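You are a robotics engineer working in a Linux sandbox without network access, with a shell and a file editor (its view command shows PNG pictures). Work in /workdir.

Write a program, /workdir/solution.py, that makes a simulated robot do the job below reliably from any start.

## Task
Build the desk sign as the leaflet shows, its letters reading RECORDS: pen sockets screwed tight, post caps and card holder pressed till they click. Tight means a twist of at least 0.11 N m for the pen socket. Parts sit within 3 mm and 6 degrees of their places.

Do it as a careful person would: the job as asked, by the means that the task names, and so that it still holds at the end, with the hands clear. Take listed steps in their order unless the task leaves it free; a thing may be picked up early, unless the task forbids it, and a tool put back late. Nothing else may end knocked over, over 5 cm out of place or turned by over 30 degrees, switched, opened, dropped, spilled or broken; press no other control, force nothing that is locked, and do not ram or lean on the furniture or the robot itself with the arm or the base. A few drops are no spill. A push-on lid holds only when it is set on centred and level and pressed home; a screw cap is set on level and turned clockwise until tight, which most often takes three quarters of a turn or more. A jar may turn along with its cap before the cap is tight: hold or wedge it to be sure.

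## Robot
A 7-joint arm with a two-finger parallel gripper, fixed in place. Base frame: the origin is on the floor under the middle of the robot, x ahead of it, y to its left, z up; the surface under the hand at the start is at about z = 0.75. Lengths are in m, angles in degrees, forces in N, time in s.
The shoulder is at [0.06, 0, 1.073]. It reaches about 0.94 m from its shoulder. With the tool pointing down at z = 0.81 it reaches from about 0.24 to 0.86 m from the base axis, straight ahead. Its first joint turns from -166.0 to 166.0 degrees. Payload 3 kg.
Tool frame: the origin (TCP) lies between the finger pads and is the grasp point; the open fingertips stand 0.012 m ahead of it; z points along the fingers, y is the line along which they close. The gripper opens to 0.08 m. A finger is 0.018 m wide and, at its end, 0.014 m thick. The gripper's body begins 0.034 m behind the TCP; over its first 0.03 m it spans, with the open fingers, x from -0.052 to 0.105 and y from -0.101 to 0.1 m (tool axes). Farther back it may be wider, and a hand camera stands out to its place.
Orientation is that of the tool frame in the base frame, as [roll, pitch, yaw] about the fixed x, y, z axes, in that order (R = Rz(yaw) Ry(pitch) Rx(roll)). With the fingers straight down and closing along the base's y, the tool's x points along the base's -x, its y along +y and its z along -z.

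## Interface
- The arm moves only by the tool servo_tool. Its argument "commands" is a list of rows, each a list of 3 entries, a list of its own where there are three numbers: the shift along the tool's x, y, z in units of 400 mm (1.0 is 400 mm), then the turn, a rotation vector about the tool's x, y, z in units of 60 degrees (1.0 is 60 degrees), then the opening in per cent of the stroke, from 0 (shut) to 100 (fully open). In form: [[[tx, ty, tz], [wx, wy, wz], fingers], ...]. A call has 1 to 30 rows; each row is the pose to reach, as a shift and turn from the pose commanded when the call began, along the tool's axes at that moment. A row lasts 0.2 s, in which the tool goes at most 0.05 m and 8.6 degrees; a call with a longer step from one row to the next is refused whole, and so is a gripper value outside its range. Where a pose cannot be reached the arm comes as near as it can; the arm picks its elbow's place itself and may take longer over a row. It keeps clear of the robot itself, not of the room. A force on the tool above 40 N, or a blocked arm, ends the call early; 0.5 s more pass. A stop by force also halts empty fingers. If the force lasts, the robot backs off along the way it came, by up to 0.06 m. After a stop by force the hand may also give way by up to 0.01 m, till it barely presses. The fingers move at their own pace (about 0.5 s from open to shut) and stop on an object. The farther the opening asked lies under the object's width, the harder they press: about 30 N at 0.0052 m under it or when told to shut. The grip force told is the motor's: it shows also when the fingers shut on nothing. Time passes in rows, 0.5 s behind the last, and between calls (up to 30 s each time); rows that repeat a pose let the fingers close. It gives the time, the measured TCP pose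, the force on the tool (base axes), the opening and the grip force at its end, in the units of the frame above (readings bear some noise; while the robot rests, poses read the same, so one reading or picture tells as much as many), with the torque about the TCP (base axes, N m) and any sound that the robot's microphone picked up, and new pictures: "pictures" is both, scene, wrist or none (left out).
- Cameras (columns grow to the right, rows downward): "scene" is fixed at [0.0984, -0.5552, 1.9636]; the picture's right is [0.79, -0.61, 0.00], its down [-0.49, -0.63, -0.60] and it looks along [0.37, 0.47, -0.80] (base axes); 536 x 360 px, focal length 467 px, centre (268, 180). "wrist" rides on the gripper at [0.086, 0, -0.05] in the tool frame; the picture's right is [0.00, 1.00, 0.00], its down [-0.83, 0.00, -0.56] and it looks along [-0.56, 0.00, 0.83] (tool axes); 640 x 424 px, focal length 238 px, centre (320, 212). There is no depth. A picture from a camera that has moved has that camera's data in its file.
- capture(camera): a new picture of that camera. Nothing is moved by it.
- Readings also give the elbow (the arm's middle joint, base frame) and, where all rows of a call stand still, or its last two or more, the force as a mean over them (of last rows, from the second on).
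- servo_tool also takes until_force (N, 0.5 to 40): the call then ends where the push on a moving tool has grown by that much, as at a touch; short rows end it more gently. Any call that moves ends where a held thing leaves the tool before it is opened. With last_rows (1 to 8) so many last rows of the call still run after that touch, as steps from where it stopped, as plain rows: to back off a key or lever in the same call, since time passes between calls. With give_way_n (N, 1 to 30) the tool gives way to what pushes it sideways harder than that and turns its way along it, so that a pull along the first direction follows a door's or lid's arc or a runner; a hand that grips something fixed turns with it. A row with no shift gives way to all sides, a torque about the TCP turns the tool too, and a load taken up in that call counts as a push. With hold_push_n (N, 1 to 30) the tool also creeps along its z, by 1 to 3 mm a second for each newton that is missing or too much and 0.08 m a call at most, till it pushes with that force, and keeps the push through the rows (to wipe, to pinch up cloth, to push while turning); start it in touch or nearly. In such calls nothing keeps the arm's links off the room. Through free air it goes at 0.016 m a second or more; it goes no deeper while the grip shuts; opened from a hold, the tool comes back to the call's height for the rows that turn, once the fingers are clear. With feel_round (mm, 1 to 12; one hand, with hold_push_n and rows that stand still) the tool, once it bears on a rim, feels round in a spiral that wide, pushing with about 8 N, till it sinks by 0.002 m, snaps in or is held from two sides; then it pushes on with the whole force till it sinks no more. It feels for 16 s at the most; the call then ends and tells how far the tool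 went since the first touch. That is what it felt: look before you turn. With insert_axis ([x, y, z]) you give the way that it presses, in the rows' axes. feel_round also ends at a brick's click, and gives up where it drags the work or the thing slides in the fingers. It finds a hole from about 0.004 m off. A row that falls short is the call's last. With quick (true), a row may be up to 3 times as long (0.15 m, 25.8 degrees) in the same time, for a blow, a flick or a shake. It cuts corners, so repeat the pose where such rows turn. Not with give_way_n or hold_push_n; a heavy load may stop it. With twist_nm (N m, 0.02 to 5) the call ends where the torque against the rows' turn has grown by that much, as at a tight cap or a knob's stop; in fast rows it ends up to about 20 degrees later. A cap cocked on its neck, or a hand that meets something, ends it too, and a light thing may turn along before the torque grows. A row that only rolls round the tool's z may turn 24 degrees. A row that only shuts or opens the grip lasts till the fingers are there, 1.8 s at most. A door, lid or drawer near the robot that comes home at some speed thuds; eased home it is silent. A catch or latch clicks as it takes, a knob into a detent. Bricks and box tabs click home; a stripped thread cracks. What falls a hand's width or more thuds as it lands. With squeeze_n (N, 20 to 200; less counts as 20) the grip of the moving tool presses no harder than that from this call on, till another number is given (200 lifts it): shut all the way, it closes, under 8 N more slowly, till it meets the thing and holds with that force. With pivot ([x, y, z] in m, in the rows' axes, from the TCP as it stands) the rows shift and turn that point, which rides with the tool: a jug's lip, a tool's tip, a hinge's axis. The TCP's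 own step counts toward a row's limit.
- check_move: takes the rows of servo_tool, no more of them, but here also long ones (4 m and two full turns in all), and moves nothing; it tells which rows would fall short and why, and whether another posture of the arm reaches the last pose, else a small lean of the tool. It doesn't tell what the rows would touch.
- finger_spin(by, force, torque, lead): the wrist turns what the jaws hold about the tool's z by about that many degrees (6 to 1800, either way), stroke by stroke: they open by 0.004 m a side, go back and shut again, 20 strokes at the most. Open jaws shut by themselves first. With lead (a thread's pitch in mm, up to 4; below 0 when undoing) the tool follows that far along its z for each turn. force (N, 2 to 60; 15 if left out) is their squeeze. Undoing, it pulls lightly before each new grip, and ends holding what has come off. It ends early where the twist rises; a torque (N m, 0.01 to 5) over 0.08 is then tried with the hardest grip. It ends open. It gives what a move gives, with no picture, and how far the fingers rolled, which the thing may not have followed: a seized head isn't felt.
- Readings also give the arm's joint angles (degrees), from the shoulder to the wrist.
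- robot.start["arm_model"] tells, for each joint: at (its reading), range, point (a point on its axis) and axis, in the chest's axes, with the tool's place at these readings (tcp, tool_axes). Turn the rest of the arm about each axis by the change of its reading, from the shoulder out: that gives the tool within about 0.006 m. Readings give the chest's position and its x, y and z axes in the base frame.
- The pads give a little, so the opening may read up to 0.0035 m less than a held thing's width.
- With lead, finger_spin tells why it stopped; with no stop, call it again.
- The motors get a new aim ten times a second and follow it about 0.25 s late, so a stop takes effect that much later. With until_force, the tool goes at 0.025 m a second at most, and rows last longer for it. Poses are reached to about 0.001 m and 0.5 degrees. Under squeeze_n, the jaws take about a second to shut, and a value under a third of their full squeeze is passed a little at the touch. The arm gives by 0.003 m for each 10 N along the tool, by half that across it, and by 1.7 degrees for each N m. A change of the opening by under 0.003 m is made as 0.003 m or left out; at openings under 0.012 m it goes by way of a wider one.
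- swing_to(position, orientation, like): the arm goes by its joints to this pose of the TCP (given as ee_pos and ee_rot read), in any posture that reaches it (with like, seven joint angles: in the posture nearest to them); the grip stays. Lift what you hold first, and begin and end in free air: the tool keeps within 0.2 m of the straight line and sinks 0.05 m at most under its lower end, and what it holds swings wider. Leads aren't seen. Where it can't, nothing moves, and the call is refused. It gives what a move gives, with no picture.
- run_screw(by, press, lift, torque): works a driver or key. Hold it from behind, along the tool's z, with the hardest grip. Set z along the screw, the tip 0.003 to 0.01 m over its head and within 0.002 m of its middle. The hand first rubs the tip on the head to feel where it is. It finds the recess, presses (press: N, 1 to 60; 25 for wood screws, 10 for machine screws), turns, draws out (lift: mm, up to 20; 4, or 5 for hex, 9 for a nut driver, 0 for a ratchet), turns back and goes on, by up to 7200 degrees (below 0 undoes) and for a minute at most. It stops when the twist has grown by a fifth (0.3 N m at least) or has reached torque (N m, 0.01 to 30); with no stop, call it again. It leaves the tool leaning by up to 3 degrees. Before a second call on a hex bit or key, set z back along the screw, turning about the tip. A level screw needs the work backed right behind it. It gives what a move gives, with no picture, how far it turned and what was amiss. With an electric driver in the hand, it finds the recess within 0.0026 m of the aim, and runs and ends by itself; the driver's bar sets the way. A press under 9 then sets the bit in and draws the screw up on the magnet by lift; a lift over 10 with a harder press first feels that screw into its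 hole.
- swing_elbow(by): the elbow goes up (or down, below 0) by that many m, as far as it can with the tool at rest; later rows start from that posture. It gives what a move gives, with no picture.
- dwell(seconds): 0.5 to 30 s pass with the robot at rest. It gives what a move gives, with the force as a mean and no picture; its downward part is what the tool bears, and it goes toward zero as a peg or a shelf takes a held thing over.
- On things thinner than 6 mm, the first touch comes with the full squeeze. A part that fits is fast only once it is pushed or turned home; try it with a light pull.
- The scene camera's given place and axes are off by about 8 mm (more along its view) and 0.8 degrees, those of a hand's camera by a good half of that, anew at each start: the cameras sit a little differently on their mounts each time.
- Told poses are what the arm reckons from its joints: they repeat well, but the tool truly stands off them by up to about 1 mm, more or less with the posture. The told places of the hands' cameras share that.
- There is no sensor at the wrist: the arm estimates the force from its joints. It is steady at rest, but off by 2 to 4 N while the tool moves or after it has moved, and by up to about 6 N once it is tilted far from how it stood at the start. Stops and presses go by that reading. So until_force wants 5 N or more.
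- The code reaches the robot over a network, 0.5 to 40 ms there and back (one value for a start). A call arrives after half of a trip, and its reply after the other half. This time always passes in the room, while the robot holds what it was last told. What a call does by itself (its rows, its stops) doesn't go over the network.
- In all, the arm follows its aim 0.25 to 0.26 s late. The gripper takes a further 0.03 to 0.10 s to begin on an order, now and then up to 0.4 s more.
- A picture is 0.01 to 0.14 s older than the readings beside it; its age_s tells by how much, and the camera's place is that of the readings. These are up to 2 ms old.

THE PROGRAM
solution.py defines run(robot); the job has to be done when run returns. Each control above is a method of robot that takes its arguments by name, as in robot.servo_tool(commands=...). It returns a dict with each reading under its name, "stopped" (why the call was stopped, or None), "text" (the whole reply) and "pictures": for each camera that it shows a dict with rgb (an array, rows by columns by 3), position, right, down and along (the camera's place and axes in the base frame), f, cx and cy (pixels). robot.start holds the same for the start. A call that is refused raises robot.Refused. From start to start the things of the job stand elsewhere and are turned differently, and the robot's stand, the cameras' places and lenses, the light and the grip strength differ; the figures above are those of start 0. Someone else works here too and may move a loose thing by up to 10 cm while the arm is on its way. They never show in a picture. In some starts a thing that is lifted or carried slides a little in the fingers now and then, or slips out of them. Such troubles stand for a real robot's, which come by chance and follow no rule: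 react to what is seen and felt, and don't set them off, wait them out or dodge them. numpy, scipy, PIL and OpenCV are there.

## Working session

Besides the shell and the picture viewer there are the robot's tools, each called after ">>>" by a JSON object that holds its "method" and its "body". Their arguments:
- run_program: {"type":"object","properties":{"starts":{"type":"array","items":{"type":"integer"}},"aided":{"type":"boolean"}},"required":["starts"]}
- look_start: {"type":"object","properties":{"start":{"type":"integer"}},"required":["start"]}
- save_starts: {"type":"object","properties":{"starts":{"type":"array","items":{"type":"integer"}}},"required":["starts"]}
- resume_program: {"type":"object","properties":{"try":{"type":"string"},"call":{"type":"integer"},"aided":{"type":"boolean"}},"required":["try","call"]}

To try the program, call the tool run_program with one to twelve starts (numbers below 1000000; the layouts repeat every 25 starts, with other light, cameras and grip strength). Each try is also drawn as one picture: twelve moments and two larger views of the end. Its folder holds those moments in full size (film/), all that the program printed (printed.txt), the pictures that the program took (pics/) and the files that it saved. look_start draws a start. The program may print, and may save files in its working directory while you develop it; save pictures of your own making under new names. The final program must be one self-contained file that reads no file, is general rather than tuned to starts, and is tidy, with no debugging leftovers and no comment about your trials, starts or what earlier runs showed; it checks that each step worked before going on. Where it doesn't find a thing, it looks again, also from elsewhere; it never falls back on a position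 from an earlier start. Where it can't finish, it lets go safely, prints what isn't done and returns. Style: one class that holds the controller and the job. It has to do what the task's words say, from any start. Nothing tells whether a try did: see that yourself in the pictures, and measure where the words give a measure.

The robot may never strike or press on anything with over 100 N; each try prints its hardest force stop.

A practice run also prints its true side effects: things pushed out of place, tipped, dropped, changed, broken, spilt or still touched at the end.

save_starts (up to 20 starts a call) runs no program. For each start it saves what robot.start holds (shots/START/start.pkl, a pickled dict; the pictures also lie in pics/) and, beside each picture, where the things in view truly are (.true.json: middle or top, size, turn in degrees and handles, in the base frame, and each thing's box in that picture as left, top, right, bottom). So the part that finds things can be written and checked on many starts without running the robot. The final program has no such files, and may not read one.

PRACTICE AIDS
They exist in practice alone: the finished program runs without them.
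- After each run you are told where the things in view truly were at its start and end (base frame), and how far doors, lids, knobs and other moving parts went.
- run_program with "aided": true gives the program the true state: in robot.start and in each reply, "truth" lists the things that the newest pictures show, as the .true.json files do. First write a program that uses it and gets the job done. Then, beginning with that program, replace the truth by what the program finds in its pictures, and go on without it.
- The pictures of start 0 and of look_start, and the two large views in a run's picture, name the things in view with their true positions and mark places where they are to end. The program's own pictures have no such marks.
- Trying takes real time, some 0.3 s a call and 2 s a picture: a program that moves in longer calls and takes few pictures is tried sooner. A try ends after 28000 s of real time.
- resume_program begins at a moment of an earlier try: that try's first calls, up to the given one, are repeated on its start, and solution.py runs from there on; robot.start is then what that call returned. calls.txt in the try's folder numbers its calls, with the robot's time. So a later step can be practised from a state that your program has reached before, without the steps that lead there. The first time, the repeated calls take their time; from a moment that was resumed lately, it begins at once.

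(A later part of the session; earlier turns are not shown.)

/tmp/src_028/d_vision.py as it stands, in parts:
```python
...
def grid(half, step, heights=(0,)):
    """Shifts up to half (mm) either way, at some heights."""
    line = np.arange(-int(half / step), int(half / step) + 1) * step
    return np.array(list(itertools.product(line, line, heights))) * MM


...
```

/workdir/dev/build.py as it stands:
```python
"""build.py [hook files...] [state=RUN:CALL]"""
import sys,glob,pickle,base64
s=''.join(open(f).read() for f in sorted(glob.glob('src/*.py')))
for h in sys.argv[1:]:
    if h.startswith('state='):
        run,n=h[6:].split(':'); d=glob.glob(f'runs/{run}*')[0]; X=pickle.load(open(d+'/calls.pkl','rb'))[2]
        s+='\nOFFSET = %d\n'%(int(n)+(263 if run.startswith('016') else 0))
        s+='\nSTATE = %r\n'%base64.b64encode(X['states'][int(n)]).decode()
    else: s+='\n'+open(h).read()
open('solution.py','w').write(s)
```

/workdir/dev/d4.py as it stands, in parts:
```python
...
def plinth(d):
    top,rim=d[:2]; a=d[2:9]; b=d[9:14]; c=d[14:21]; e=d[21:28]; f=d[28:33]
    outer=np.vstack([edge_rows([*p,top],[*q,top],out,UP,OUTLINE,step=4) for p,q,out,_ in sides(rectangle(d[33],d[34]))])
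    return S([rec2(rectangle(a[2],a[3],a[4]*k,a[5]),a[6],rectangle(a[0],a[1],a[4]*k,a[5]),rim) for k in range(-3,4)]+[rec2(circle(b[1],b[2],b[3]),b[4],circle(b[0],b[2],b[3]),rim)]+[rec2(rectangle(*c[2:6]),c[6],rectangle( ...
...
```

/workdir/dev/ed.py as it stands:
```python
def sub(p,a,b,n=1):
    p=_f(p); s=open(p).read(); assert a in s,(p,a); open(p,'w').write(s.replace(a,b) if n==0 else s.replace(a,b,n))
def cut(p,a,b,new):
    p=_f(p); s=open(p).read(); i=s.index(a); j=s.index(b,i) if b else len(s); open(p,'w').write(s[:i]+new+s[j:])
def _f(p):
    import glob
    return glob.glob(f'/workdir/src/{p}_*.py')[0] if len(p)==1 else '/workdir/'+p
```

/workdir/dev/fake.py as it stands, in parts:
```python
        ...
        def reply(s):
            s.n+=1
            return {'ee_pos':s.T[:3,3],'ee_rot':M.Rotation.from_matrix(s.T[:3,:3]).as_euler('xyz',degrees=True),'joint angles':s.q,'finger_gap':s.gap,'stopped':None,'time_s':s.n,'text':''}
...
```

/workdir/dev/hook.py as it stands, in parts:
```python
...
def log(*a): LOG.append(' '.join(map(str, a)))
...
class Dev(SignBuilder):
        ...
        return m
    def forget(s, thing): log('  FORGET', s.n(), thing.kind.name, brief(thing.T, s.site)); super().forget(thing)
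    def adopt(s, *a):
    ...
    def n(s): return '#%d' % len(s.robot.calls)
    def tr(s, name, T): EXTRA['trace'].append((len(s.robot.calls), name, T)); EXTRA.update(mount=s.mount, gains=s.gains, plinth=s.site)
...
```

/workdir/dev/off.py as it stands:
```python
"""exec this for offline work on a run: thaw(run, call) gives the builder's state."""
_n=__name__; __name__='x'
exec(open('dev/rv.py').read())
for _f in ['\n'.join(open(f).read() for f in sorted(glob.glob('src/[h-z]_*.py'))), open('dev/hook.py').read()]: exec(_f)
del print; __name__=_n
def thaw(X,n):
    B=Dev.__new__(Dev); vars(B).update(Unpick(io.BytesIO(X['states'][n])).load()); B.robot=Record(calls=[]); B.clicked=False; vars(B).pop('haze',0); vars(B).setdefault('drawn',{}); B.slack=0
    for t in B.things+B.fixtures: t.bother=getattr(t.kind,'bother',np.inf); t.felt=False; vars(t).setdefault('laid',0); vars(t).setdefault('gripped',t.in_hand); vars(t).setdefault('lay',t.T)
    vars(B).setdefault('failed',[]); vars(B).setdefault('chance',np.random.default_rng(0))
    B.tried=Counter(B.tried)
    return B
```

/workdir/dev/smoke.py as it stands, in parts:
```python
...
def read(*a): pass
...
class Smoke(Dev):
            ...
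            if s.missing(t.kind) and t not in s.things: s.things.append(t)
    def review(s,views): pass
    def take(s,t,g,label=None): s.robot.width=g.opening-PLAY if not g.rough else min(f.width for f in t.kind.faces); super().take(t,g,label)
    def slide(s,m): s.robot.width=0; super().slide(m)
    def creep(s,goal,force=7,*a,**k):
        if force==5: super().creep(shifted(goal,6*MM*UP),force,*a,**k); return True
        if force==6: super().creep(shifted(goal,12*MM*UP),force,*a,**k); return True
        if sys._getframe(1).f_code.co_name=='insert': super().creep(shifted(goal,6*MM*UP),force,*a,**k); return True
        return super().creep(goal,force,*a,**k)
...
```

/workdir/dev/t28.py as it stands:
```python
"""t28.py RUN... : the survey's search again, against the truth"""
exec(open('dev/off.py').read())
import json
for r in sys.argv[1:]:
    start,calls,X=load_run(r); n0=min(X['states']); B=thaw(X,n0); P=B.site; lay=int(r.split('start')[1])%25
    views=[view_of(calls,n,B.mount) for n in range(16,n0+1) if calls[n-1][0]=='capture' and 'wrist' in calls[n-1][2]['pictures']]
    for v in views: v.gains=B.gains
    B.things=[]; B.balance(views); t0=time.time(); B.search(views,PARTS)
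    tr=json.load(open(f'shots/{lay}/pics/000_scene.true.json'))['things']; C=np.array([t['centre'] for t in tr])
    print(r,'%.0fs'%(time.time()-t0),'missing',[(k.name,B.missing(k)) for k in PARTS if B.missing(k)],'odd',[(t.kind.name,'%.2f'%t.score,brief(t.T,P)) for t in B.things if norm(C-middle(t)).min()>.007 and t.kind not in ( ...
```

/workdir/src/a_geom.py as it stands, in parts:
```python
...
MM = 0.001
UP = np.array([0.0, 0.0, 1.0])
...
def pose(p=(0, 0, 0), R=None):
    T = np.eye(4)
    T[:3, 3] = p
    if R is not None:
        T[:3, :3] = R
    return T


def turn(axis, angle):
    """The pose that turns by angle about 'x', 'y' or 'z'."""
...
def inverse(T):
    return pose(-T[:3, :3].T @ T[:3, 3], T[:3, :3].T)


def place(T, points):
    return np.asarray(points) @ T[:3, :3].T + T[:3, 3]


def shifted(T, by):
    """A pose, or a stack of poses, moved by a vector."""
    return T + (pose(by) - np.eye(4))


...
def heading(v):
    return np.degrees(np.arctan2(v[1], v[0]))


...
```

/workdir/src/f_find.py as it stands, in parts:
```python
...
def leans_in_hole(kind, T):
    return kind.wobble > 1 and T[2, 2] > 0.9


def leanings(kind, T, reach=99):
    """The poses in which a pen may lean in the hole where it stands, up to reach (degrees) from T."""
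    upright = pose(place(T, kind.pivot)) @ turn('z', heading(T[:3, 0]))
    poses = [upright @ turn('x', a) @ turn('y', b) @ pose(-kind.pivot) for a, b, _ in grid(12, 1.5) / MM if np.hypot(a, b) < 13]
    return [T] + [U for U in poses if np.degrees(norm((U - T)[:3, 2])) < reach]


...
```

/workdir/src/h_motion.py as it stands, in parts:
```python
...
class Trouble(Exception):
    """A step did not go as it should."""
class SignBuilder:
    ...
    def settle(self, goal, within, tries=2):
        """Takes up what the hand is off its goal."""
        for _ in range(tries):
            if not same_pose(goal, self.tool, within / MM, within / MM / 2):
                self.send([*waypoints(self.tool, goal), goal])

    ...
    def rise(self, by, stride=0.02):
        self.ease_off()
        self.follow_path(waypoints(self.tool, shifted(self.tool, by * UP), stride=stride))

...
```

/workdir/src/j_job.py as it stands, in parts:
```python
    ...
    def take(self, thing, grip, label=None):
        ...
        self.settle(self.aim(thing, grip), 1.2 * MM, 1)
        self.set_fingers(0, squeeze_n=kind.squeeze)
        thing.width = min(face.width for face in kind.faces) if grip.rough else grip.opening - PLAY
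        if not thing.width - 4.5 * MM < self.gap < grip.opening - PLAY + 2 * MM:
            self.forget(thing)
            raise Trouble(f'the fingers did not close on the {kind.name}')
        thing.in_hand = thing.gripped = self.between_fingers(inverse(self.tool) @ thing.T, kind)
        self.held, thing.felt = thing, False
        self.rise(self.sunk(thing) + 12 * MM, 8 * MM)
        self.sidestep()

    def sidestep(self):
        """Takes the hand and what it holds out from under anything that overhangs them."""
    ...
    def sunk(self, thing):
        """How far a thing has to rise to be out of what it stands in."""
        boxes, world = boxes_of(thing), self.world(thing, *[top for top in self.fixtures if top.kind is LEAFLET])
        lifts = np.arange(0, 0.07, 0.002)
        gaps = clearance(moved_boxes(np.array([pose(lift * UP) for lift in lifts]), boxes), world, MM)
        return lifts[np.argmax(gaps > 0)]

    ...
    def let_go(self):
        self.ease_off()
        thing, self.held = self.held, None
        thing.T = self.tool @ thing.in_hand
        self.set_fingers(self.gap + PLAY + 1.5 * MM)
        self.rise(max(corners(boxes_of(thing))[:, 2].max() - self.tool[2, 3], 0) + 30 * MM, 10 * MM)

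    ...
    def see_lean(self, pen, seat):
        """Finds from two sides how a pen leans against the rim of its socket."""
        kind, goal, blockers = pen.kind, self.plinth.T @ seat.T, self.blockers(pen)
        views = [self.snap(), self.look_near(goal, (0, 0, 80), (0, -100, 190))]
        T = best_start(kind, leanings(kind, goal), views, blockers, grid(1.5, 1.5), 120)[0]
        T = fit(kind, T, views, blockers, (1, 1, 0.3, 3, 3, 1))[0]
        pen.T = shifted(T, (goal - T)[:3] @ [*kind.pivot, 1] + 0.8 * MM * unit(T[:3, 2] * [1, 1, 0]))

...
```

```bash
cd /workdir && python - <<'E'
exec(open('dev/ed.py').read())
sub('f','''def leanings(kind, T, reach=99):
    """The poses in which a pen may lean in the hole where it stands, up to reach (degrees) from T."""
    upright = pose(place(T, kind.pivot)) @ turn('z', heading(T[:3, 0]))
    poses = [upright @ turn('x', a) @ turn('y', b) @ pose(-kind.pivot) for a, b, _ in grid(12, 1.5) / MM if np.hypot(a, b) < 13]
''','''def leaning(kind, T, a=0, b=0):
    """A pen's pose in the hole where it stands, if it leans by these angles."""
    return pose(place(T, kind.pivot)) @ turn('z', heading(T[:3, 0])) @ turn('x', a) @ turn('y', b) @ pose(-kind.pivot)


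def leanings(kind, T, reach=99):
    """The poses in which a pen may lean in its hole, up to reach (degrees) from T."""
    poses = [leaning(kind, T, a, b) for a, b, _ in grid(12, 1.5) / MM if np.hypot(a, b) < 13]
''')
sub('j','''        self.rise(self.sunk(thing) + 12 * MM, 8 * MM)
        self.sidestep()
''','''        self.lift()

    def lift(self):
        """Lifts the held thing out of what it stands in; a pen is righted first, or it would jam."""
        thing, low = self.held, self.tool
        if leans_in_hole(thing.kind, thing.T):
            self.settle(shifted(leaning(thing.kind, thing.T), 2 * MM * UP) @ inverse(thing.in_hand), 1 * MM, 1)
        self.rise(self.sunk(thing) + 12 * MM, 8 * MM)
        if self.reply['ft_force'][2] < -7:
            self.creep(shifted(self.tool, (low - self.tool)[2, 3] * UP), 15, 3 * MM)
            self.let_go()
            raise Trouble(f'the {thing.kind.name} is stuck')
        self.sidestep()
''')
s=open('dev/hook.py').read()
s=s.replace("    def forget(s, thing):","""    def see_lean(s, pen, seat):
        super().see_lean(pen, seat); s.tr(pen.kind.name, pen.T); log('   LEAN', s.n(), pen.kind.name, np.round(pen.T[:3, 2] @ s.site[:3, :2] * 57.3, 1))
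    def forget(s, thing):""")
open('dev/hook.py','w').write(s)
s=open('dev/smoke.py').read()
s=s.replace("    def review(s,views): pass\n","    def review(s,views): pass\n    def see_lean(s,pen,seat):\n        super().see_lean(pen,seat); pen.T=s.plinth.T@seat.T@turn('x',5 if s.tried[seat]<2 else 1)\n")
open('dev/smoke.py','w').write(s)
E
export OMP_NUM_THREADS=1; (python dev/smoke.py 0 7 > /tmp/s1.txt 2>&1 &) ; python dev/smoke.py 12 24; sleep 20; cat /tmp/s1.txt; tail -22 /tmp/smoke12.txt | cut -c1-150
```

```text
12 27 takes 2 slides, 741 s moving, cpu 30: the sign is built
24 28 takes 2 slides, 792 s moving, cpu 45: the sign is built
0 28 takes 5 slides, 852 s moving, cpu 44: the sign is built
7 26 takes 1 slides, 693 s moving, cpu 29: the sign is built
   LEAN #358 blue pen [-0. -0.]
   misfit 1.92
STEP #358 19 blue pen  
   misfit 1.92
  TAKE #358 blue pen None (130.0 -6.0 38.0 | 5.0 0.0 0.0) tool (130.0 -15.1 141.6 | -176.5 3.5 -44.9) open 16 cost 0.7 home cpu 30
   refit #360 blue pen 0.90 (130.0 -6.0 38.0 | 5.0 0.0 0.0) [0.0 0.0 0.0 | 0.0 0.0 0.0] [0. 0.]
   refit #362 blue pen 0.90 (130.0 -6.0 38.0 | 5.0 0.0 0.0) [0.0 0.0 0.0 | 0.0 0.0 0.0] [0. 0.]
  OVER #365
   hold #367 0.90 [0.0 0.0 0.0 | 0.0 0.0 0.0]
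   follow #367 plinth 0.90 [0.0 0.0 0.0 | 0.0 0.0 0.0]
   refit #367 pen socket 0.90 (130.0 -6.0 24.0 | 0.0 0.0 -0.0) [0.0 0.0 0.0 | 0.0 0.0 0.0] [-0. -0.]
   seat [0.0 0.0 0.0 | 0.0 0.0 0.0]
   inserted #369 [-0.0 0.0 -0.0 | -0.0 -0.0 -0.0]
   follow #371 plinth 0.90 [0.0 0.0 0.0 | 0.0 0.0 0.0]
   refit #371 blue pen 0.90 (130.0 -6.0 38.0 | 0.0 0.0 0.0) [0.0 0.0 0.0 | 0.0 0.0 0.0] [0. 0.]
   misfit 0.00
   LEAN #372 blue pen [-0. -0.]
   misfit 0.38
   follow #376 plinth 0.90 [0.0 0.0 0.0 | 0.0 0.0 0.0]
  SLIDE #376 tray (323.0 -169.5 -0.0 | -0.0 -0.0 3.8) by [ -0. 170.  -0.] tool (332.2 -307.2 16.0 | -180.0 -15.0 -86.2) cost 8.1
   follow #386 tray 0.90 [0.0 0.0 0.0 | 0.0 0.0 0.0]
PRINT the sign is built
```

```bash
cd /workdir && export OMP_NUM_THREADS=1; ls runs | grep -E "^028" | tr '\n' ' '; (timeout 560 python dev/t28.py $(ls runs | grep -E "^028" | head -6) > /tmp/a1.txt 2>&1 &) ; timeout 560 python dev/t28.py $(ls runs | grep -E "^028" | tail -6); sleep 10; cat /tmp/a1.txt
```

```text
028_start50 028_start52 028_start53 028_start54 028_start55 028_start56 028_start58 028_start59 028_start61 028_start63 028_start70 028_start71 028_start58 15s missing [] odd [] low [('letter', '0.54')]
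028_start59 16s missing [] odd [] low [('post', '0.48')]
028_start61 15s missing [] odd [] low [('red pen', '0.54'), ('post', '0.53'), ('blue pen', '0.43')]
028_start63 17s missing [] odd [] low []
028_start70 15s missing [] odd [] low []
028_start71 17s missing [] odd [] low []
028_start50 17s missing [] odd [] low []
028_start52 14s missing [] odd [] low [('post', '0.53'), ('blue pen', '0.47')]
028_start53 15s missing [] odd [] low []
028_start54 16s missing [] odd [] low [('letter', '0.54'), ('post', '0.45')]
028_start55 17s missing [] odd [] low [('post', '0.54'), ('blue pen', '0.53'), ('letter', '0.50'), ('post', '0.49'), ('letter', '0.36')]
028_start56 24s missing [] odd [] low []
```

```bash
cd /workdir && python dev/build.py dev/hook.py && rm -rf /tmp/src_031 && cp -r src /tmp/src_031
```

```text
(no output)
```

>>> {"method": "run_program", "body": {"starts": [72,73,74,76,82,87,89,91,92,93,94,110]}}

```text
start 72: the program ran to its end; ended at 1238 s after 638 calls; force stops 0; side effects: none; picture: runs/031_start72/film.png
truly, at the start (base frame, m): sign plinth middle [0.591, 0.004, 0.766], turned -93.0 degrees; letter block middle [0.515, 0.365, 0.78], turned -90.0 degrees; letter block middle [0.58, 0.335, 0.78], turned -90.0 degrees; letter block middle [0.432, 0.243, 0.772], turned 13.0 degrees; letter block middle [0.515, 0.425, 0.78], turned -90.0 degrees; letter block middle [0.58, 0.275, 0.78], turned -90.0 degrees; letter block middle [0.58, 0.395, 0.78], turned -90.0 degrees; letter block middle [0.371, 0.282, 0.772], turned -36.0 degrees; grooved post middle [0.648, 0.43, 0.802], turned -90.0 degrees; grooved post middle [0.648, 0.375, 0.802], turned -90.0 degrees; name plate middle [0.7, 0.335, 0.788], turned -90.0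 degrees; red desk pen middle [0.684, -0.413, 0.834], turned -90.0 degrees; blue desk pen middle [0.685, -0.353, 0.834], turned -90.0 degrees; clip pot middle [0.528, -0.36, 0.781], turned 83.0 degrees; card pack middle [0.685, -0.25, 0.794], turned -90.0 degrees; violet inkpot middle [0.524, -0.214, 0.791], turned 164.0 degrees
truly, at the end (base frame, m): sign plinth middle [0.588, 0.002, 0.766], turned -94.0 degrees; letter block middle [0.526, -0.034, 0.786], turned -93.0 degrees; letter block middle [0.533, 0.086, 0.786], turned -94.0 degrees; letter block middle [0.531, 0.045, 0.786], turned -93.0 degrees; letter block middle [0.528, 0.005, 0.786], turned -93.0 degrees; letter block middle [0.535, 0.126, 0.786], turned -93.0 degrees; letter block middle [0.523, -0.074, 0.786], turned -94.0 degrees; letter block middle [0.521, -0.114, 0.786], turned -93.0 degrees; grooved post middle [0.64, -0.092, 0.802], turned 86.0 degrees; grooved post middle [0.651, 0.088, 0.802], turned -94.0 degrees; name plate middle [0.646, -0.002, 0.804], turned -93.0 degrees; red desk pen middle [0.578, -0.076, 0.854], turned -94.0 degrees; blue desk pen middle [0.573, -0.125, 0.854], turned -79.0 degrees; clip pot middle [0.59, 0.129, 0.783], turned 80.0 degrees; card pack middle [0.585, 0.053, 0.804], turned 87.0 degrees; violet inkpot middle [0.581, -0.018, 0.793], turned -94.0 degrees
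the sign is built; calls 638 cpu 70

start 73: the program ran to its end; ended at 1334 s after 699 calls; force stops 0; side effects: none; picture: runs/031_start73/film.png
truly, at the start (base frame, m): sign plinth middle [0.35, -0.477, 0.766], turned -135.0 degrees; letter block middle [0.552, -0.177, 0.78], turned -135.0 degrees; letter block middle [0.753, -0.299, 0.772], turned 167.0 degrees; letter block middle [0.467, -0.262, 0.78], turned -135.0 degrees; letter block middle [0.685, -0.367, 0.772], turned -114.0 degrees; letter block middle [0.534, -0.286, 0.78], turned -135.0 degrees; letter block middle [0.619, -0.201, 0.78], turned -135.0 degrees; letter block middle [0.377, -0.149, 0.772], turned -167.0 degrees; grooved post middle [0.692, -0.225, 0.802], turned -135.0 degrees; grooved post middle [0.653, -0.264, 0.802], turned -135.0 degrees; name plate middle [0.661, -0.329, 0.788], turned -135.0 degrees; red desk pen middle [0.121, -0.847, 0.834], turned -135.0 degrees; blue desk pen middle [0.164, -0.804, 0.834], turned -135.0 degrees; clip pot middle [-0.041, -0.66, 0.768], turned -135.0 degrees; card pack middle [0.237, -0.732, 0.794], turned -135.0 degrees; violet inkpot middle [0.112, -0.636, 0.791], turned 159.0 degrees
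truly, at the end (base frame, m): sign plinth middle [0.346, -0.476, 0.766], turned -136.0 degrees; letter block middle [0.276, -0.461, 0.786], turned -136.0 degrees; letter block middle [0.362, -0.377, 0.786], turned -136.0 degrees; letter block middle [0.333, -0.405, 0.786], turned -136.0 degrees; letter block middle [0.304, -0.433, 0.786], turned -135.0 degrees; letter block middle [0.39, -0.349, 0.786], turned -136.0 degrees; letter block middle [0.248, -0.489, 0.786], turned -136.0 degrees; letter block middle [0.219, -0.517, 0.786], turned -136.0 degrees; grooved post middle [0.323, -0.58, 0.802], turned 45.0 degrees; grooved post middle [0.451, -0.454, 0.802], turned -136.0 degrees; name plate middle [0.387, -0.517, 0.804], turned -136.0 degrees; red desk pen middle [0.288, -0.524, 0.854], turned -105.0 degrees; blue desk pen middle [0.247, -0.563, 0.854], turned 30.0 degrees; clip pot middle [0.432, -0.384, 0.783], turned -10.0 degrees; card pack middle [0.379, -0.435, 0.804], turned -136.0 degrees; violet inkpot middle [0.328, -0.486, 0.793], turned -136.0 degrees
the post does not go in; the letter slipped out; the sign is built; calls 699 cpu 87

start 74: the program ran to its end; ended at 1263 s after 646 calls; force stops 0; side effects: none; picture: runs/031_start74/film.png
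truly, at the start (base frame, m): sign plinth middle [0.456, -0.442, 0.766], turned -135.0 degrees; letter block middle [0.658, -0.141, 0.78], turned -135.0 degrees; letter block middle [0.808, -0.335, 0.758], turned 21.0 degrees; letter block middle [0.573, -0.226, 0.78], turned -135.0 degrees; letter block middle [0.7, -0.099, 0.78], turned -135.0 degrees; letter block middle [0.763, -0.354, 0.772], turned 123.0 degrees; letter block middle [0.725, -0.166, 0.78], turned -135.0 degrees; letter block middle [0.615, -0.184, 0.78], turned -135.0 degrees; grooved post middle [0.798, -0.189, 0.802], turned -135.0 degrees; grooved post middle [0.759, -0.228, 0.802], turned -135.0 degrees; name plate middle [0.767, -0.293, 0.788], turned -135.0 degrees; red desk pen middle [0.227, -0.811, 0.834], turned -135.0 degrees; blue desk pen middle [0.27, -0.769, 0.834], turned -135.0 degrees; clip pot middle [0.117, -0.696, 0.781], turned -135.0 degrees; card pack middle [0.343, -0.696, 0.794], turned -135.0 degrees; violet inkpot middle [0.182, -0.593, 0.791], turned -38.0 degrees
truly, at the end (base frame, m): sign plinth middle [0.455, -0.442, 0.766], turned -135.0 degrees; letter block middle [0.498, -0.315, 0.786], turned -135.0 degrees; letter block middle [0.47, -0.343, 0.786], turned -135.0 degrees; letter block middle [0.442, -0.371, 0.786], turned -135.0 degrees; letter block middle [0.413, -0.399, 0.786], turned -135.0 degrees; letter block middle [0.384, -0.428, 0.786], turned -135.0 degrees; letter block middle [0.357, -0.455, 0.786], turned -135.0 degrees; letter block middle [0.328, -0.484, 0.786], turned -135.0 degrees; grooved post middle [0.432, -0.546, 0.802], turned 45.0 degrees; grooved post middle [0.56, -0.419, 0.802], turned -135.0 degrees; name plate middle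 [0.497, -0.482, 0.804], turned -135.0 degrees; red desk pen middle [0.397, -0.491, 0.854], turned -135.0 degrees; blue desk pen middle [0.357, -0.529, 0.854], turned 29.0 degrees; clip pot middle [0.541, -0.349, 0.783], turned 16.0 degrees; card pack middle [0.487, -0.401, 0.804], turned -135.0 degrees; violet inkpot middle [0.437, -0.452, 0.793], turned 45.0 degrees
the sign is built; calls 646 cpu 76

start 76: the program ran to its end; ended at 1307 s after 672 calls; force stops 0; side effects: none; picture: runs/031_start76/film.png
truly, at the start (base frame, m): sign plinth middle [0.585, 0.01, 0.766], turned -90.0 degrees; letter block middle [0.759, 0.263, 0.763], turned 0.0 degrees; letter block middle [0.58, 0.335, 0.78], turned -90.0 degrees; letter block middle [0.426, 0.234, 0.772], turned 160.0 degrees; letter block middle [0.515, 0.425, 0.78], turned -90.0 degrees; letter block middle [0.58, 0.275, 0.78], turned -90.0 degrees; letter block middle [0.741, 0.355, 0.772], turned -154.0 degrees; letter block middle [0.515, 0.305, 0.78], turned -90.0 degrees; grooved post middle [0.648, 0.43, 0.802], turned -90.0 degrees; grooved post middle [0.648, 0.375, 0.802], turned -90.0 degrees; name plate middle [0.7, 0.335, 0.788], turned -90.0 degrees; red desk pen middle [0.684, -0.413, 0.834], turned -90.0 degrees; blue desk pen middle [0.685, -0.353, 0.834], turned -90.0 degrees; clip pot middle [0.514, -0.189, 0.781], turned -147.0 degrees; card pack middle [0.685, -0.25, 0.794], turned -90.0 degrees; violet inkpot middle [0.563, -0.347, 0.791], turned -48.0 degrees
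truly, at the end (base frame, m): sign plinth middle [0.584, 0.01, 0.766], turned -90.0 degrees; letter block middle [0.523, -0.03, 0.786], turned -91.0 degrees; letter block middle [0.524, 0.09, 0.786], turned -90.0 degrees; letter block middle [0.524, 0.05, 0.786], turned -90.0 degrees; letter block middle [0.524, 0.01, 0.786], turned -90.0 degrees; letter block middle [0.525, 0.13, 0.786], turned -90.0 degrees; letter block middle [0.523, -0.07, 0.786], turned -90.0 degrees; letter block middle [0.523, -0.11, 0.786], turned -90.0 degrees; grooved post middle [0.641, -0.081, 0.802], turned 90.0 degrees; grooved post middle [0.642, 0.099, 0.802], turned -90.0 degrees; name plate middle [0.642, 0.01, 0.804], turned -90.0 degrees; red desk pen middle [0.579, -0.067, 0.854], turned -121.0 degrees; blue desk pen middle [0.578, -0.122, 0.854], turned 74.0 degrees; clip pot middle [0.578, 0.136, 0.783], turned -57.0 degrees; card pack middle [0.579, 0.06, 0.804], turned -90.0 degrees; violet inkpot middle [0.578, -0.01, 0.793], turned -90.0 degrees
the sign is built; calls 672 cpu 72

start 82: the program ran to its end; ended at 1137 s after 577 calls; force stops 0; side effects: none; picture: runs/031_start82/film.png
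truly, at the start (base frame, m): sign plinth middle [0.585, 0.01, 0.766], turned -90.0 degrees; letter block middle [0.515, 0.365, 0.78], turned -90.0 degrees; letter block middle [0.58, 0.335, 0.78], turned -90.0 degrees; letter block middle [0.444, 0.287, 0.772], turned 11.0 degrees; letter block middle [0.515, 0.425, 0.78], turned -90.0 degrees; letter block middle [0.58, 0.275, 0.78], turned -90.0 degrees; letter block middle [0.58, 0.395, 0.78], turned -90.0 degrees; letter block middle [0.515, 0.305, 0.78], turned -90.0 degrees; grooved post middle [0.648, 0.43, 0.802], turned -90.0 degrees; grooved post middle [0.648, 0.375, 0.802], turned -90.0 degrees; name plate middle [0.7, 0.335, 0.788], turned -90.0 degrees; red desk pen middle [0.684, -0.413, 0.834], turned -90.0 degrees; blue desk pen middle [0.685, -0.353, 0.834], turned -90.0 degrees; clip pot middle [0.587, -0.41, 0.781], turned -51.0 degrees; card pack middle [0.685, -0.25, 0.794], turned -90.0 degrees; violet inkpot middle [0.542, -0.314, 0.791], turned 106.0 degrees
truly, at the end (base frame, m): sign plinth middle [0.582, 0.007, 0.766], turned -90.0 degrees; letter block middle [0.522, 0.127, 0.786], turned -90.0 degrees; letter block middle [0.522, 0.087, 0.786], turned -89.0 degrees; letter block middle [0.522, 0.047, 0.786], turned -90.0 degrees; letter block middle [0.522, 0.007, 0.786], turned -90.0 degrees; letter block middle [0.523, -0.033, 0.786], turned -90.0 degrees; letter block middle [0.523, -0.073, 0.786], turned -90.0 degrees; letter block middle [0.523, -0.113, 0.786], turned -89.0 degrees; grooved post middle [0.64, -0.082, 0.802], turned 90.0 degrees; grooved post middle [0.64, 0.097, 0.802], turned -90.0 degrees; name plate middle [0.64, 0.008, 0.804], turned -90.0 degrees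; red desk pen middle [0.576, -0.068, 0.854], turned -120.0 degrees; blue desk pen middle [0.577, -0.121, 0.854], turned 75.0 degrees; clip pot middle [0.576, 0.133, 0.783], turned -67.0 degrees; card pack middle [0.577, 0.06, 0.804], turned -90.0 degrees; violet inkpot middle [0.576, -0.012, 0.793], turned 91.0 degrees
the sign is built; calls 577 cpu 57

start 87: the program ran to its end; ended at 1164 s after 585 calls; force stops 0; side effects: none; picture: runs/031_start87/film.png
truly, at the start (base frame, m): sign plinth middle [0.685, -0.04, 0.766], turned -90.0 degrees; letter block middle [0.615, 0.315, 0.78], turned -90.0 degrees; letter block middle [0.68, 0.285, 0.78], turned -90.0 degrees; letter block middle [0.512, 0.195, 0.772], turned -127.0 degrees; letter block middle [0.615, 0.375, 0.78], turned -90.0 degrees; letter block middle [0.68, 0.225, 0.78], turned -90.0 degrees; letter block middle [0.68, 0.345, 0.78], turned -90.0 degrees; letter block middle [0.615, 0.255, 0.78], turned -90.0 degrees; grooved post middle [0.748, 0.38, 0.802], turned -90.0 degrees; grooved post middle [0.748, 0.325, 0.802], turned -90.0 degrees; name plate middle [0.8, 0.285, 0.788], turned -90.0 degrees; red desk pen middle [0.778, -0.455, 0.834], turned -86.0 degrees; blue desk pen middle [0.774, -0.395, 0.834], turned -86.0 degrees; clip pot middle [0.649, -0.267, 0.781], turned 25.0 degrees; card pack middle [0.767, -0.292, 0.794], turned -86.0 degrees; violet inkpot middle [0.607, -0.403, 0.791], turned -158.0 degrees
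truly, at the end (base frame, m): sign plinth middle [0.684, -0.04, 0.766], turned -90.0 degrees; letter block middle [0.624, -0.079, 0.786], turned -90.0 degrees; letter block middle [0.625, 0.041, 0.786], turned -90.0 degrees; letter block middle [0.624, 0.001, 0.786], turned -90.0 degrees; letter block middle [0.624, -0.039, 0.786], turned -90.0 degrees; letter block middle [0.625, 0.08, 0.786], turned -90.0 degrees; letter block middle [0.623, -0.12, 0.786], turned -90.0 degrees; letter block middle [0.623, -0.16, 0.786], turned -90.0 degrees; grooved post middle [0.742, 0.05, 0.802], turned -90.0 degrees; grooved post middle [0.741, -0.131, 0.802], turned 90.0 degrees; name plate middle [0.741, -0.04, 0.804], turned -90.0 degrees; red desk pen middle [0.675, -0.116, 0.854], turned -136.0 degrees; blue desk pen middle [0.677, -0.169, 0.854], turned 74.0 degrees; clip pot middle [0.679, 0.086, 0.783], turned -20.0 degrees; card pack middle [0.679, 0.011, 0.804], turned -90.0 degrees; violet inkpot middle [0.678, -0.06, 0.793], turned -91.0 degrees
the sign is built; calls 585 cpu 53

start 89: the program ran to its end; ended at 1170 s after 608 calls; force stops 0; side effects: none; picture: runs/031_start89/film.png
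truly, at the start (base frame, m): sign plinth middle [0.635, 0.01, 0.766], turned -90.0 degrees; letter block middle [0.565, 0.365, 0.78], turned -90.0 degrees; letter block middle [0.63, 0.335, 0.78], turned -90.0 degrees; letter block middle [0.466, 0.235, 0.772], turned 102.0 degrees; letter block middle [0.565, 0.425, 0.78], turned -90.0 degrees; letter block middle [0.63, 0.275, 0.78], turned -90.0 degrees; letter block middle [0.793, 0.42, 0.772], turned -14.0 degrees; letter block middle [0.565, 0.305, 0.78], turned -90.0 degrees; grooved post middle [0.698, 0.43, 0.802], turned -90.0 degrees; grooved post middle [0.698, 0.375, 0.802], turned -90.0 degrees; name plate middle [0.75, 0.335, 0.788], turned -90.0 degrees; red desk pen middle [0.734, -0.413, 0.834], turned -90.0 degrees; blue desk pen middle [0.735, -0.353, 0.834], turned -90.0 degrees; clip pot middle [0.631, -0.275, 0.781], turned -13.0 degrees; card pack middle [0.735, -0.25, 0.794], turned -90.0 degrees; violet inkpot middle [0.567, -0.273, 0.791], turned 67.0 degrees
truly, at the end (base frame, m): sign plinth middle [0.634, 0.01, 0.766], turned -90.0 degrees; letter block middle [0.575, 0.13, 0.786], turned -90.0 degrees; letter block middle [0.575, 0.09, 0.786], turned -90.0 degrees; letter block middle [0.574, 0.05, 0.786], turned -91.0 degrees; letter block middle [0.575, 0.01, 0.786], turned -90.0 degrees; letter block middle [0.574, -0.03, 0.786], turned -91.0 degrees; letter block middle [0.574, -0.071, 0.786], turned -90.0 degrees; letter block middle [0.574, -0.111, 0.786], turned -90.0 degrees; grooved post middle [0.691, -0.08, 0.802], turned 90.0 degrees; grooved post middle [0.692, 0.099, 0.802], turned -90.0 degrees; name plate middle [0.692, 0.009, 0.804], turned -90.0 degrees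; red desk pen middle [0.63, -0.067, 0.854], turned -120.0 degrees; blue desk pen middle [0.627, -0.123, 0.854], turned 75.0 degrees; clip pot middle [0.629, 0.136, 0.783], turned 46.0 degrees; card pack middle [0.629, 0.062, 0.804], turned -90.0 degrees; violet inkpot middle [0.628, -0.011, 0.793], turned 90.0 degrees
the fingers met something at the pen socket; the sign is built; calls 608 cpu 67

start 91: the program ran to its end; ended at 1359 s after 723 calls; force stops 0; side effects: none; picture: runs/031_start91/film.png
truly, at the start (base frame, m): sign plinth middle [0.595, -0.042, 0.766], turned -94.0 degrees; letter block middle [0.742, 0.372, 0.772], turned 66.0 degrees; letter block middle [0.58, 0.285, 0.78], turned -90.0 degrees; letter block middle [0.359, 0.188, 0.772], turned 73.0 degrees; letter block middle [0.739, 0.254, 0.772], turned 21.0 degrees; letter block middle [0.58, 0.225, 0.78], turned -90.0 degrees; letter block middle [0.58, 0.345, 0.78], turned -90.0 degrees; letter block middle [0.431, 0.239, 0.772], turned -71.0 degrees; grooved post middle [0.648, 0.38, 0.802], turned -90.0 degrees; grooved post middle [0.648, 0.325, 0.802], turned -90.0 degrees; name plate middle [0.7, 0.285, 0.788], turned -90.0 degrees; red desk pen middle [0.684, -0.463, 0.834], turned -90.0 degrees; blue desk pen middle [0.685, -0.403, 0.834], turned -90.0 degrees; clip pot middle [0.434, -0.46, 0.768], turned -93.0 degrees; card pack middle [0.685, -0.3, 0.794], turned -90.0 degrees; violet inkpot middle [0.486, -0.258, 0.791], turned 66.0 degrees
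truly, at the end (base frame, m): sign plinth middle [0.593, -0.043, 0.766], turned -95.0 degrees; letter block middle [0.53, -0.078, 0.786], turned -94.0 degrees; letter block middle [0.54, 0.042, 0.786], turned -95.0 degrees; letter block middle [0.536, 0.002, 0.786], turned -95.0 degrees; letter block middle [0.533, -0.038, 0.786], turned -95.0 degrees; letter block middle [0.543, 0.082, 0.786], turned -95.0 degrees; letter block middle [0.527, -0.118, 0.786], turned -95.0 degrees; letter block middle [0.523, -0.158, 0.786], turned -95.0 degrees; grooved post middle [0.658, 0.042, 0.802], turned -95.0 degrees; grooved post middle [0.643, -0.137, 0.802], turned 85.0 degrees; name plate middle [0.651, -0.048, 0.804], turned -95.0 degrees; red desk pen middle [0.581, -0.118, 0.854], turned 55.0 degrees; blue desk pen middle [0.576, -0.172, 0.854], turned -124.0 degrees; clip pot middle [0.597, 0.082, 0.783], turned -79.0 degrees; card pack middle [0.591, 0.009, 0.804], turned -95.0 degrees; violet inkpot middle [0.585, -0.063, 0.793], turned 85.0 degrees
the pen socket slipped out; the sign is built; calls 723 cpu 70

start 92: the program ran to its end; ended at 1389 s after 695 calls; force stops 0; side effects: none; picture: runs/031_start92/film.png
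truly, at the start (base frame, m): sign plinth middle [0.635, 0.06, 0.766], turned -90.0 degrees; letter block middle [0.565, 0.415, 0.78], turned -90.0 degrees; letter block middle [0.799, 0.348, 0.772], turned -68.0 degrees; letter block middle [0.441, 0.288, 0.772], turned 156.0 degrees; letter block middle [0.565, 0.475, 0.78], turned -90.0 degrees; letter block middle [0.791, 0.391, 0.772], turned 94.0 degrees; letter block middle [0.63, 0.445, 0.78], turned -90.0 degrees; letter block middle [0.485, 0.306, 0.772], turned 4.0 degrees; grooved post middle [0.698, 0.48, 0.802], turned -90.0 degrees; grooved post middle [0.698, 0.425, 0.802], turned -90.0 degrees; name plate middle [0.75, 0.385, 0.788], turned -90.0 degrees; red desk pen middle [0.734, -0.363, 0.834], turned -90.0 degrees; blue desk pen middle [0.735, -0.303, 0.834], turned -90.0 degrees; clip pot middle [0.575, -0.36, 0.781], turned -90.0 degrees; card pack middle [0.735, -0.2, 0.794], turned -90.0 degrees; violet inkpot middle [0.623, -0.304, 0.791], turned 177.0 degrees
truly, at the end (base frame, m): sign plinth middle [0.632, 0.057, 0.766], turned -90.0 degrees; letter block middle [0.572, 0.017, 0.786], turned -90.0 degrees; letter block middle [0.572, 0.137, 0.786], turned -90.0 degrees; letter block middle [0.572, 0.098, 0.786], turned -90.0 degrees; letter block middle [0.572, 0.058, 0.786], turned -90.0 degrees; letter block middle [0.573, 0.177, 0.786], turned -90.0 degrees; letter block middle [0.572, -0.023, 0.786], turned -90.0 degrees; letter block middle [0.572, -0.063, 0.786], turned -90.0 degrees; grooved post middle [0.69, -0.032, 0.802], turned 90.0 degrees; grooved post middle [0.69, 0.147, 0.802], turned -90.0 degrees; name plate middle [0.69, 0.057, 0.804], turned -90.0 degrees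; red desk pen middle [0.625, -0.02, 0.854], turned -91.0 degrees; blue desk pen middle [0.627, -0.072, 0.854], turned 75.0 degrees; clip pot middle [0.625, 0.183, 0.783], turned 149.0 degrees; card pack middle [0.626, 0.11, 0.804], turned -90.0 degrees; violet inkpot middle [0.627, 0.038, 0.793], turned 90.0 degrees
the post cap slipped out; there is no room to take the letter; the sign is built; calls 695 cpu 81

start 93: the program ran to its end; ended at 1285 s after 664 calls; force stops 0; side effects: none; picture: runs/031_start93/film.png
truly, at the start (base frame, m): sign plinth middle [0.635, -0.04, 0.766], turned -90.0 degrees; letter block middle [0.565, 0.315, 0.78], turned -90.0 degrees; letter block middle [0.63, 0.285, 0.78], turned -90.0 degrees; letter block middle [0.565, 0.195, 0.78], turned -90.0 degrees; letter block middle [0.565, 0.375, 0.78], turned -90.0 degrees; letter block middle [0.812, 0.387, 0.758], turned -66.0 degrees; letter block middle [0.63, 0.345, 0.78], turned -90.0 degrees; letter block middle [0.365, 0.191, 0.772], turned 116.0 degrees; grooved post middle [0.698, 0.38, 0.802], turned -90.0 degrees; grooved post middle [0.698, 0.325, 0.802], turned -90.0 degrees; name plate middle [0.75, 0.285, 0.788], turned -90.0 degrees; red desk pen middle [0.734, -0.463, 0.834], turned -90.0 degrees; blue desk pen middle [0.735, -0.403, 0.834], turned -90.0 degrees; clip pot middle [0.535, -0.451, 0.781], turned 78.0 degrees; card pack middle [0.735, -0.3, 0.794], turned -90.0 degrees; violet inkpot middle [0.611, -0.373, 0.791], turned 175.0 degrees
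truly, at the end (base frame, m): sign plinth middle [0.635, -0.041, 0.766], turned -90.0 degrees; letter block middle [0.575, 0.079, 0.786], turned -90.0 degrees; letter block middle [0.575, 0.039, 0.786], turned -90.0 degrees; letter block middle [0.574, -0.002, 0.786], turned -90.0 degrees; letter block middle [0.575, -0.041, 0.786], turned -90.0 degrees; letter block middle [0.575, -0.081, 0.786], turned -90.0 degrees; letter block middle [0.575, -0.121, 0.786], turned -90.0 degrees; letter block middle [0.575, -0.161, 0.786], turned -90.0 degrees; grooved post middle [0.692, -0.131, 0.802], turned 90.0 degrees; grooved post middle [0.693, 0.049, 0.802], turned -90.0 degrees; name plate middle [0.693, -0.042, 0.804], turned -90.0 degrees; red desk pen middle [0.629, -0.117, 0.854], turned -89.0 degrees; blue desk pen middle [0.629, -0.171, 0.854], turned 75.0 degrees; clip pot middle [0.628, 0.085, 0.783], turned -102.0 degrees; card pack middle [0.629, 0.011, 0.804], turned -90.0 degrees; violet inkpot middle [0.629, -0.061, 0.793], turned 89.0 degrees
the sign is built; calls 664 cpu 69

start 94: the program ran to its end; ended at 1324 s after 685 calls; force stops 0; side effects: none; picture: runs/031_start94/film.png
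truly, at the start (base frame, m): sign plinth middle [0.635, -0.09, 0.766], turned -90.0 degrees; letter block middle [0.565, 0.265, 0.78], turned -90.0 degrees; letter block middle [0.63, 0.235, 0.78], turned -90.0 degrees; letter block middle [0.565, 0.145, 0.78], turned -90.0 degrees; letter block middle [0.565, 0.325, 0.78], turned -90.0 degrees; letter block middle [0.798, 0.231, 0.772], turned -172.0 degrees; letter block middle [0.63, 0.295, 0.78], turned -90.0 degrees; letter block middle [0.449, 0.128, 0.772], turned 28.0 degrees; grooved post middle [0.698, 0.33, 0.802], turned -90.0 degrees; grooved post middle [0.698, 0.275, 0.802], turned -90.0 degrees; name plate middle [0.75, 0.235, 0.788], turned -90.0 degrees; red desk pen middle [0.734, -0.513, 0.834], turned -90.0 degrees; blue desk pen middle [0.735, -0.453, 0.834], turned -90.0 degrees; clip pot middle [0.58, -0.429, 0.781], turned -31.0 degrees; card pack middle [0.735, -0.35, 0.794], turned -90.0 degrees; violet inkpot middle [0.498, -0.405, 0.765], turned -33.0 degrees
truly, at the end (base frame, m): sign plinth middle [0.633, -0.091, 0.766], turned -90.0 degrees; letter block middle [0.572, -0.13, 0.786], turned -90.0 degrees; letter block middle [0.573, -0.011, 0.786], turned -90.0 degrees; letter block middle [0.573, -0.051, 0.786], turned -90.0 degrees; letter block middle [0.573, -0.09, 0.786], turned -90.0 degrees; letter block middle [0.572, 0.029, 0.786], turned -90.0 degrees; letter block middle [0.573, -0.171, 0.786], turned -90.0 degrees; letter block middle [0.573, -0.211, 0.786], turned -90.0 degrees; grooved post middle [0.69, -0.181, 0.802], turned 90.0 degrees; grooved post middle [0.691, -0.001, 0.802], turned -90.0 degrees; name plate middle [0.691, -0.092, 0.804], turned -90.0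 degrees; red desk pen middle [0.626, -0.169, 0.854], turned -90.0 degrees; blue desk pen middle [0.627, -0.22, 0.854], turned 29.0 degrees; clip pot middle [0.627, 0.035, 0.783], turned 148.0 degrees; card pack middle [0.627, -0.039, 0.804], turned -90.0 degrees; violet inkpot middle [0.626, -0.111, 0.793], turned -92.0 degrees
the pen socket is not where it was; the sign is built; calls 685 cpu 77

start 110: the program ran to its end; ended at 1257 s after 641 calls; force stops 0; side effects: none; picture: runs/031_start110/film.png
truly, at the start (base frame, m): sign plinth middle [0.635, -0.14, 0.766], turned -90.0 degrees; letter block middle [0.565, 0.215, 0.78], turned -90.0 degrees; letter block middle [0.63, 0.185, 0.78], turned -90.0 degrees; letter block middle [0.516, 0.127, 0.772], turned 102.0 degrees; letter block middle [0.789, 0.277, 0.772], turned -133.0 degrees; letter block middle [0.63, 0.125, 0.78], turned -90.0 degrees; letter block middle [0.789, 0.204, 0.772], turned 30.0 degrees; letter block middle [0.368, 0.106, 0.772], turned 65.0 degrees; grooved post middle [0.698, 0.28, 0.802], turned -90.0 degrees; grooved post middle [0.698, 0.225, 0.802], turned -90.0 degrees; name plate middle [0.75, 0.185, 0.788], turned -90.0 degrees; red desk pen middle [0.734, -0.563, 0.834], turned -90.0 degrees; blue desk pen middle [0.735, -0.503, 0.834], turned -90.0 degrees; card pack middle [0.735, -0.4, 0.794], turned -90.0 degrees; violet inkpot middle [0.633, -0.551, 0.791], turned -168.0 degrees; post cap middle [0.691, 0.131, 0.771], turned -134.0 degrees
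truly, at the end (base frame, m): sign plinth middle [0.634, -0.141, 0.766], turned -90.0 degrees; letter block middle [0.574, -0.181, 0.786], turned -90.0 degrees; letter block middle [0.575, -0.061, 0.786], turned -90.0 degrees; letter block middle [0.575, -0.101, 0.786], turned -90.0 degrees; letter block middle [0.575, -0.142, 0.786], turned -90.0 degrees; letter block middle [0.575, -0.021, 0.786], turned -90.0 degrees; letter block middle [0.574, -0.221, 0.786], turned -90.0 degrees; letter block middle [0.574, -0.262, 0.786], turned -90.0 degrees; grooved post middle [0.692, -0.051, 0.802], turned -90.0 degrees; grooved post middle [0.692, -0.231, 0.802], turned 90.0 degrees; name plate middle [0.692, -0.142, 0.804], turned -90.0 degrees; red desk pen middle [0.629, -0.215, 0.854], turned -120.0 degrees; blue desk pen middle [0.629, -0.268, 0.854], turned 30.0 degrees; clip pot middle [0.628, -0.015, 0.783], turned 149.0 degrees; card pack middle [0.628, -0.09, 0.804], turned -90.0 degrees; violet inkpot middle [0.628, -0.161, 0.793], turned 89.0 degrees
the red pen has moved; the sign is built; calls 641 cpu 73
```

```bash
cd /workdir; cat dev/fin.py | head -20; python dev/fin.py $(ls runs | grep ^031); for d in runs/031_*; do echo $(basename $d) $(grep -E "LEAN" $d/log.txt | sed 's/.*#//; s/ pen//' | tr '\n' ';') $(grep -cE "TAKE" $d/log.txt) takes; grep -E "PRINT" $d/log.txt | grep -v built | tr '\n' ';'; grep -A12 -E "SLIDE.*tray.*by \[ *-?[0-9.]+ +[0-9]" $d/log.txt | grep -E "follow.*tray" | sed 's/.*tray/ back/' | cut -c1-30 | tr '\n' ';'; echo; done
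```

```text
"""fin.py RUN... : the closing look at the sign"""
exec(open('dev/off.py').read())
ims=[]
for r in sys.argv[1:]:
    start,calls,X=load_run(r); P=X['plinth']
    tr=[t for t in X['trace'] if t[1]=='plinth']; n=tr[-1][0]; P=tr[-1][2]
    def eye_of(k): return place(inverse(P),np.array(calls[k-1][2]['pictures']['wrist']['position']))
    ns=[k for k in range(max(n-60,20),len(calls)+1) if 'wrist' in calls[k-1][2]['pictures']]
    v=view_of(calls,min(ns[::-1],key=lambda k:round(norm(eye_of(k)-[0,-.13,.25])/.02)),X['mount'])
    eye=place(inverse(P),v.T[:3,3]); c=np.array([0,0,.05]); z=unit(c-eye); x=unit(np.cross(z,UP)); y=np.cross(z,x)
    u,w=np.meshgrid(np.linspace(-.78,.78,420),np.linspace(-.42,.48,242))
    pts=place(P,eye+.25*(z+u[...,None]*x+w[...,None]*y))
    im=(255*(cv2.remap(v.rgb,project(v,pts).astype(np.float32),None,cv2.INTER_CUBIC)/255)**.7).astype(np.uint8)
    cv2.putText(im,r,(2,12),0,.45,(0,255,255)); ims.append(im)
sheet(ims,3)
031_start110 595 red [-1.5 0.2];621 blue [-3.2 0.4]; 25 takes
PRINT the red pen has moved; back 0.87 [1.6 -6.1 -0.0 | 0.;
031_start72 583 red [3.2 0.6];607 blue [ 4. -2.1];630 blue [-2.5 -1.2]; 25 takes

031_start73 657 red [-0.1 0. ];679 blue [ 2.8 -1.4]; 28 takes
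PRINT the post does not go in;PRINT the letter slipped out; back 0.79 [2.5 -4.9 -0.0 | 0.;
031_start74 597 red [1. 0.1];622 blue [ 1.6 -1.4]; 26 takes
 back 0.83 [2.0 -4.5 -0.0 | 0.;
031_start76 625 red [0.8 0.6];648 blue [2.4 1. ]; 26 takes
 back 0.89 [0.8 -5.5 -0.0 | 0.;
031_start82 545 red [ 0.4 -0.9];569 blue [-1.2 0.6]; 24 takes

031_start87 536 red [ 0.4 -1.7];561 blue [-0.3 0.9]; 23 takes
 back 0.81 [-5.6 -5.3 -0.0 | 0;
031_start89 576 red [0.7 1.7];599 blue [ 3. -0.4]; 26 takes
PRINT the fingers met something at the pen socket;
031_start91 624 red [5. 0.9];647 red [ 0.8 -0.4];671 blue [ 4.2 -0. ];693 blue [ 4.6 -1. ];714 blue [0.5 0.3]; 29 takes
PRINT the pen socket slipped out;
031_start92 650 red [ 2.2 -2.3];672 blue [ 0.1 -0.3]; 28 takes
PRINT the post cap slipped out;PRINT there is no room to take the letter; back 0.88 [0.1 -6.0 -0.0 | 0.;
031_start93 608 red [0.7 0.1];632 blue [ 1.2 -0.1]; 25 takes
 back 0.69 [7.2 -5.3 -0.0 | 0.; back 0.78 [-6.3 -3.6 -0.0 | -;
031_start94 640 red [ 0.5 -1.9];662 blue [0.4 0.3]; 26 takes
PRINT the pen socket is not where it was; back 0.81 [3.2 -5.3 -0.0 | 0.;
```

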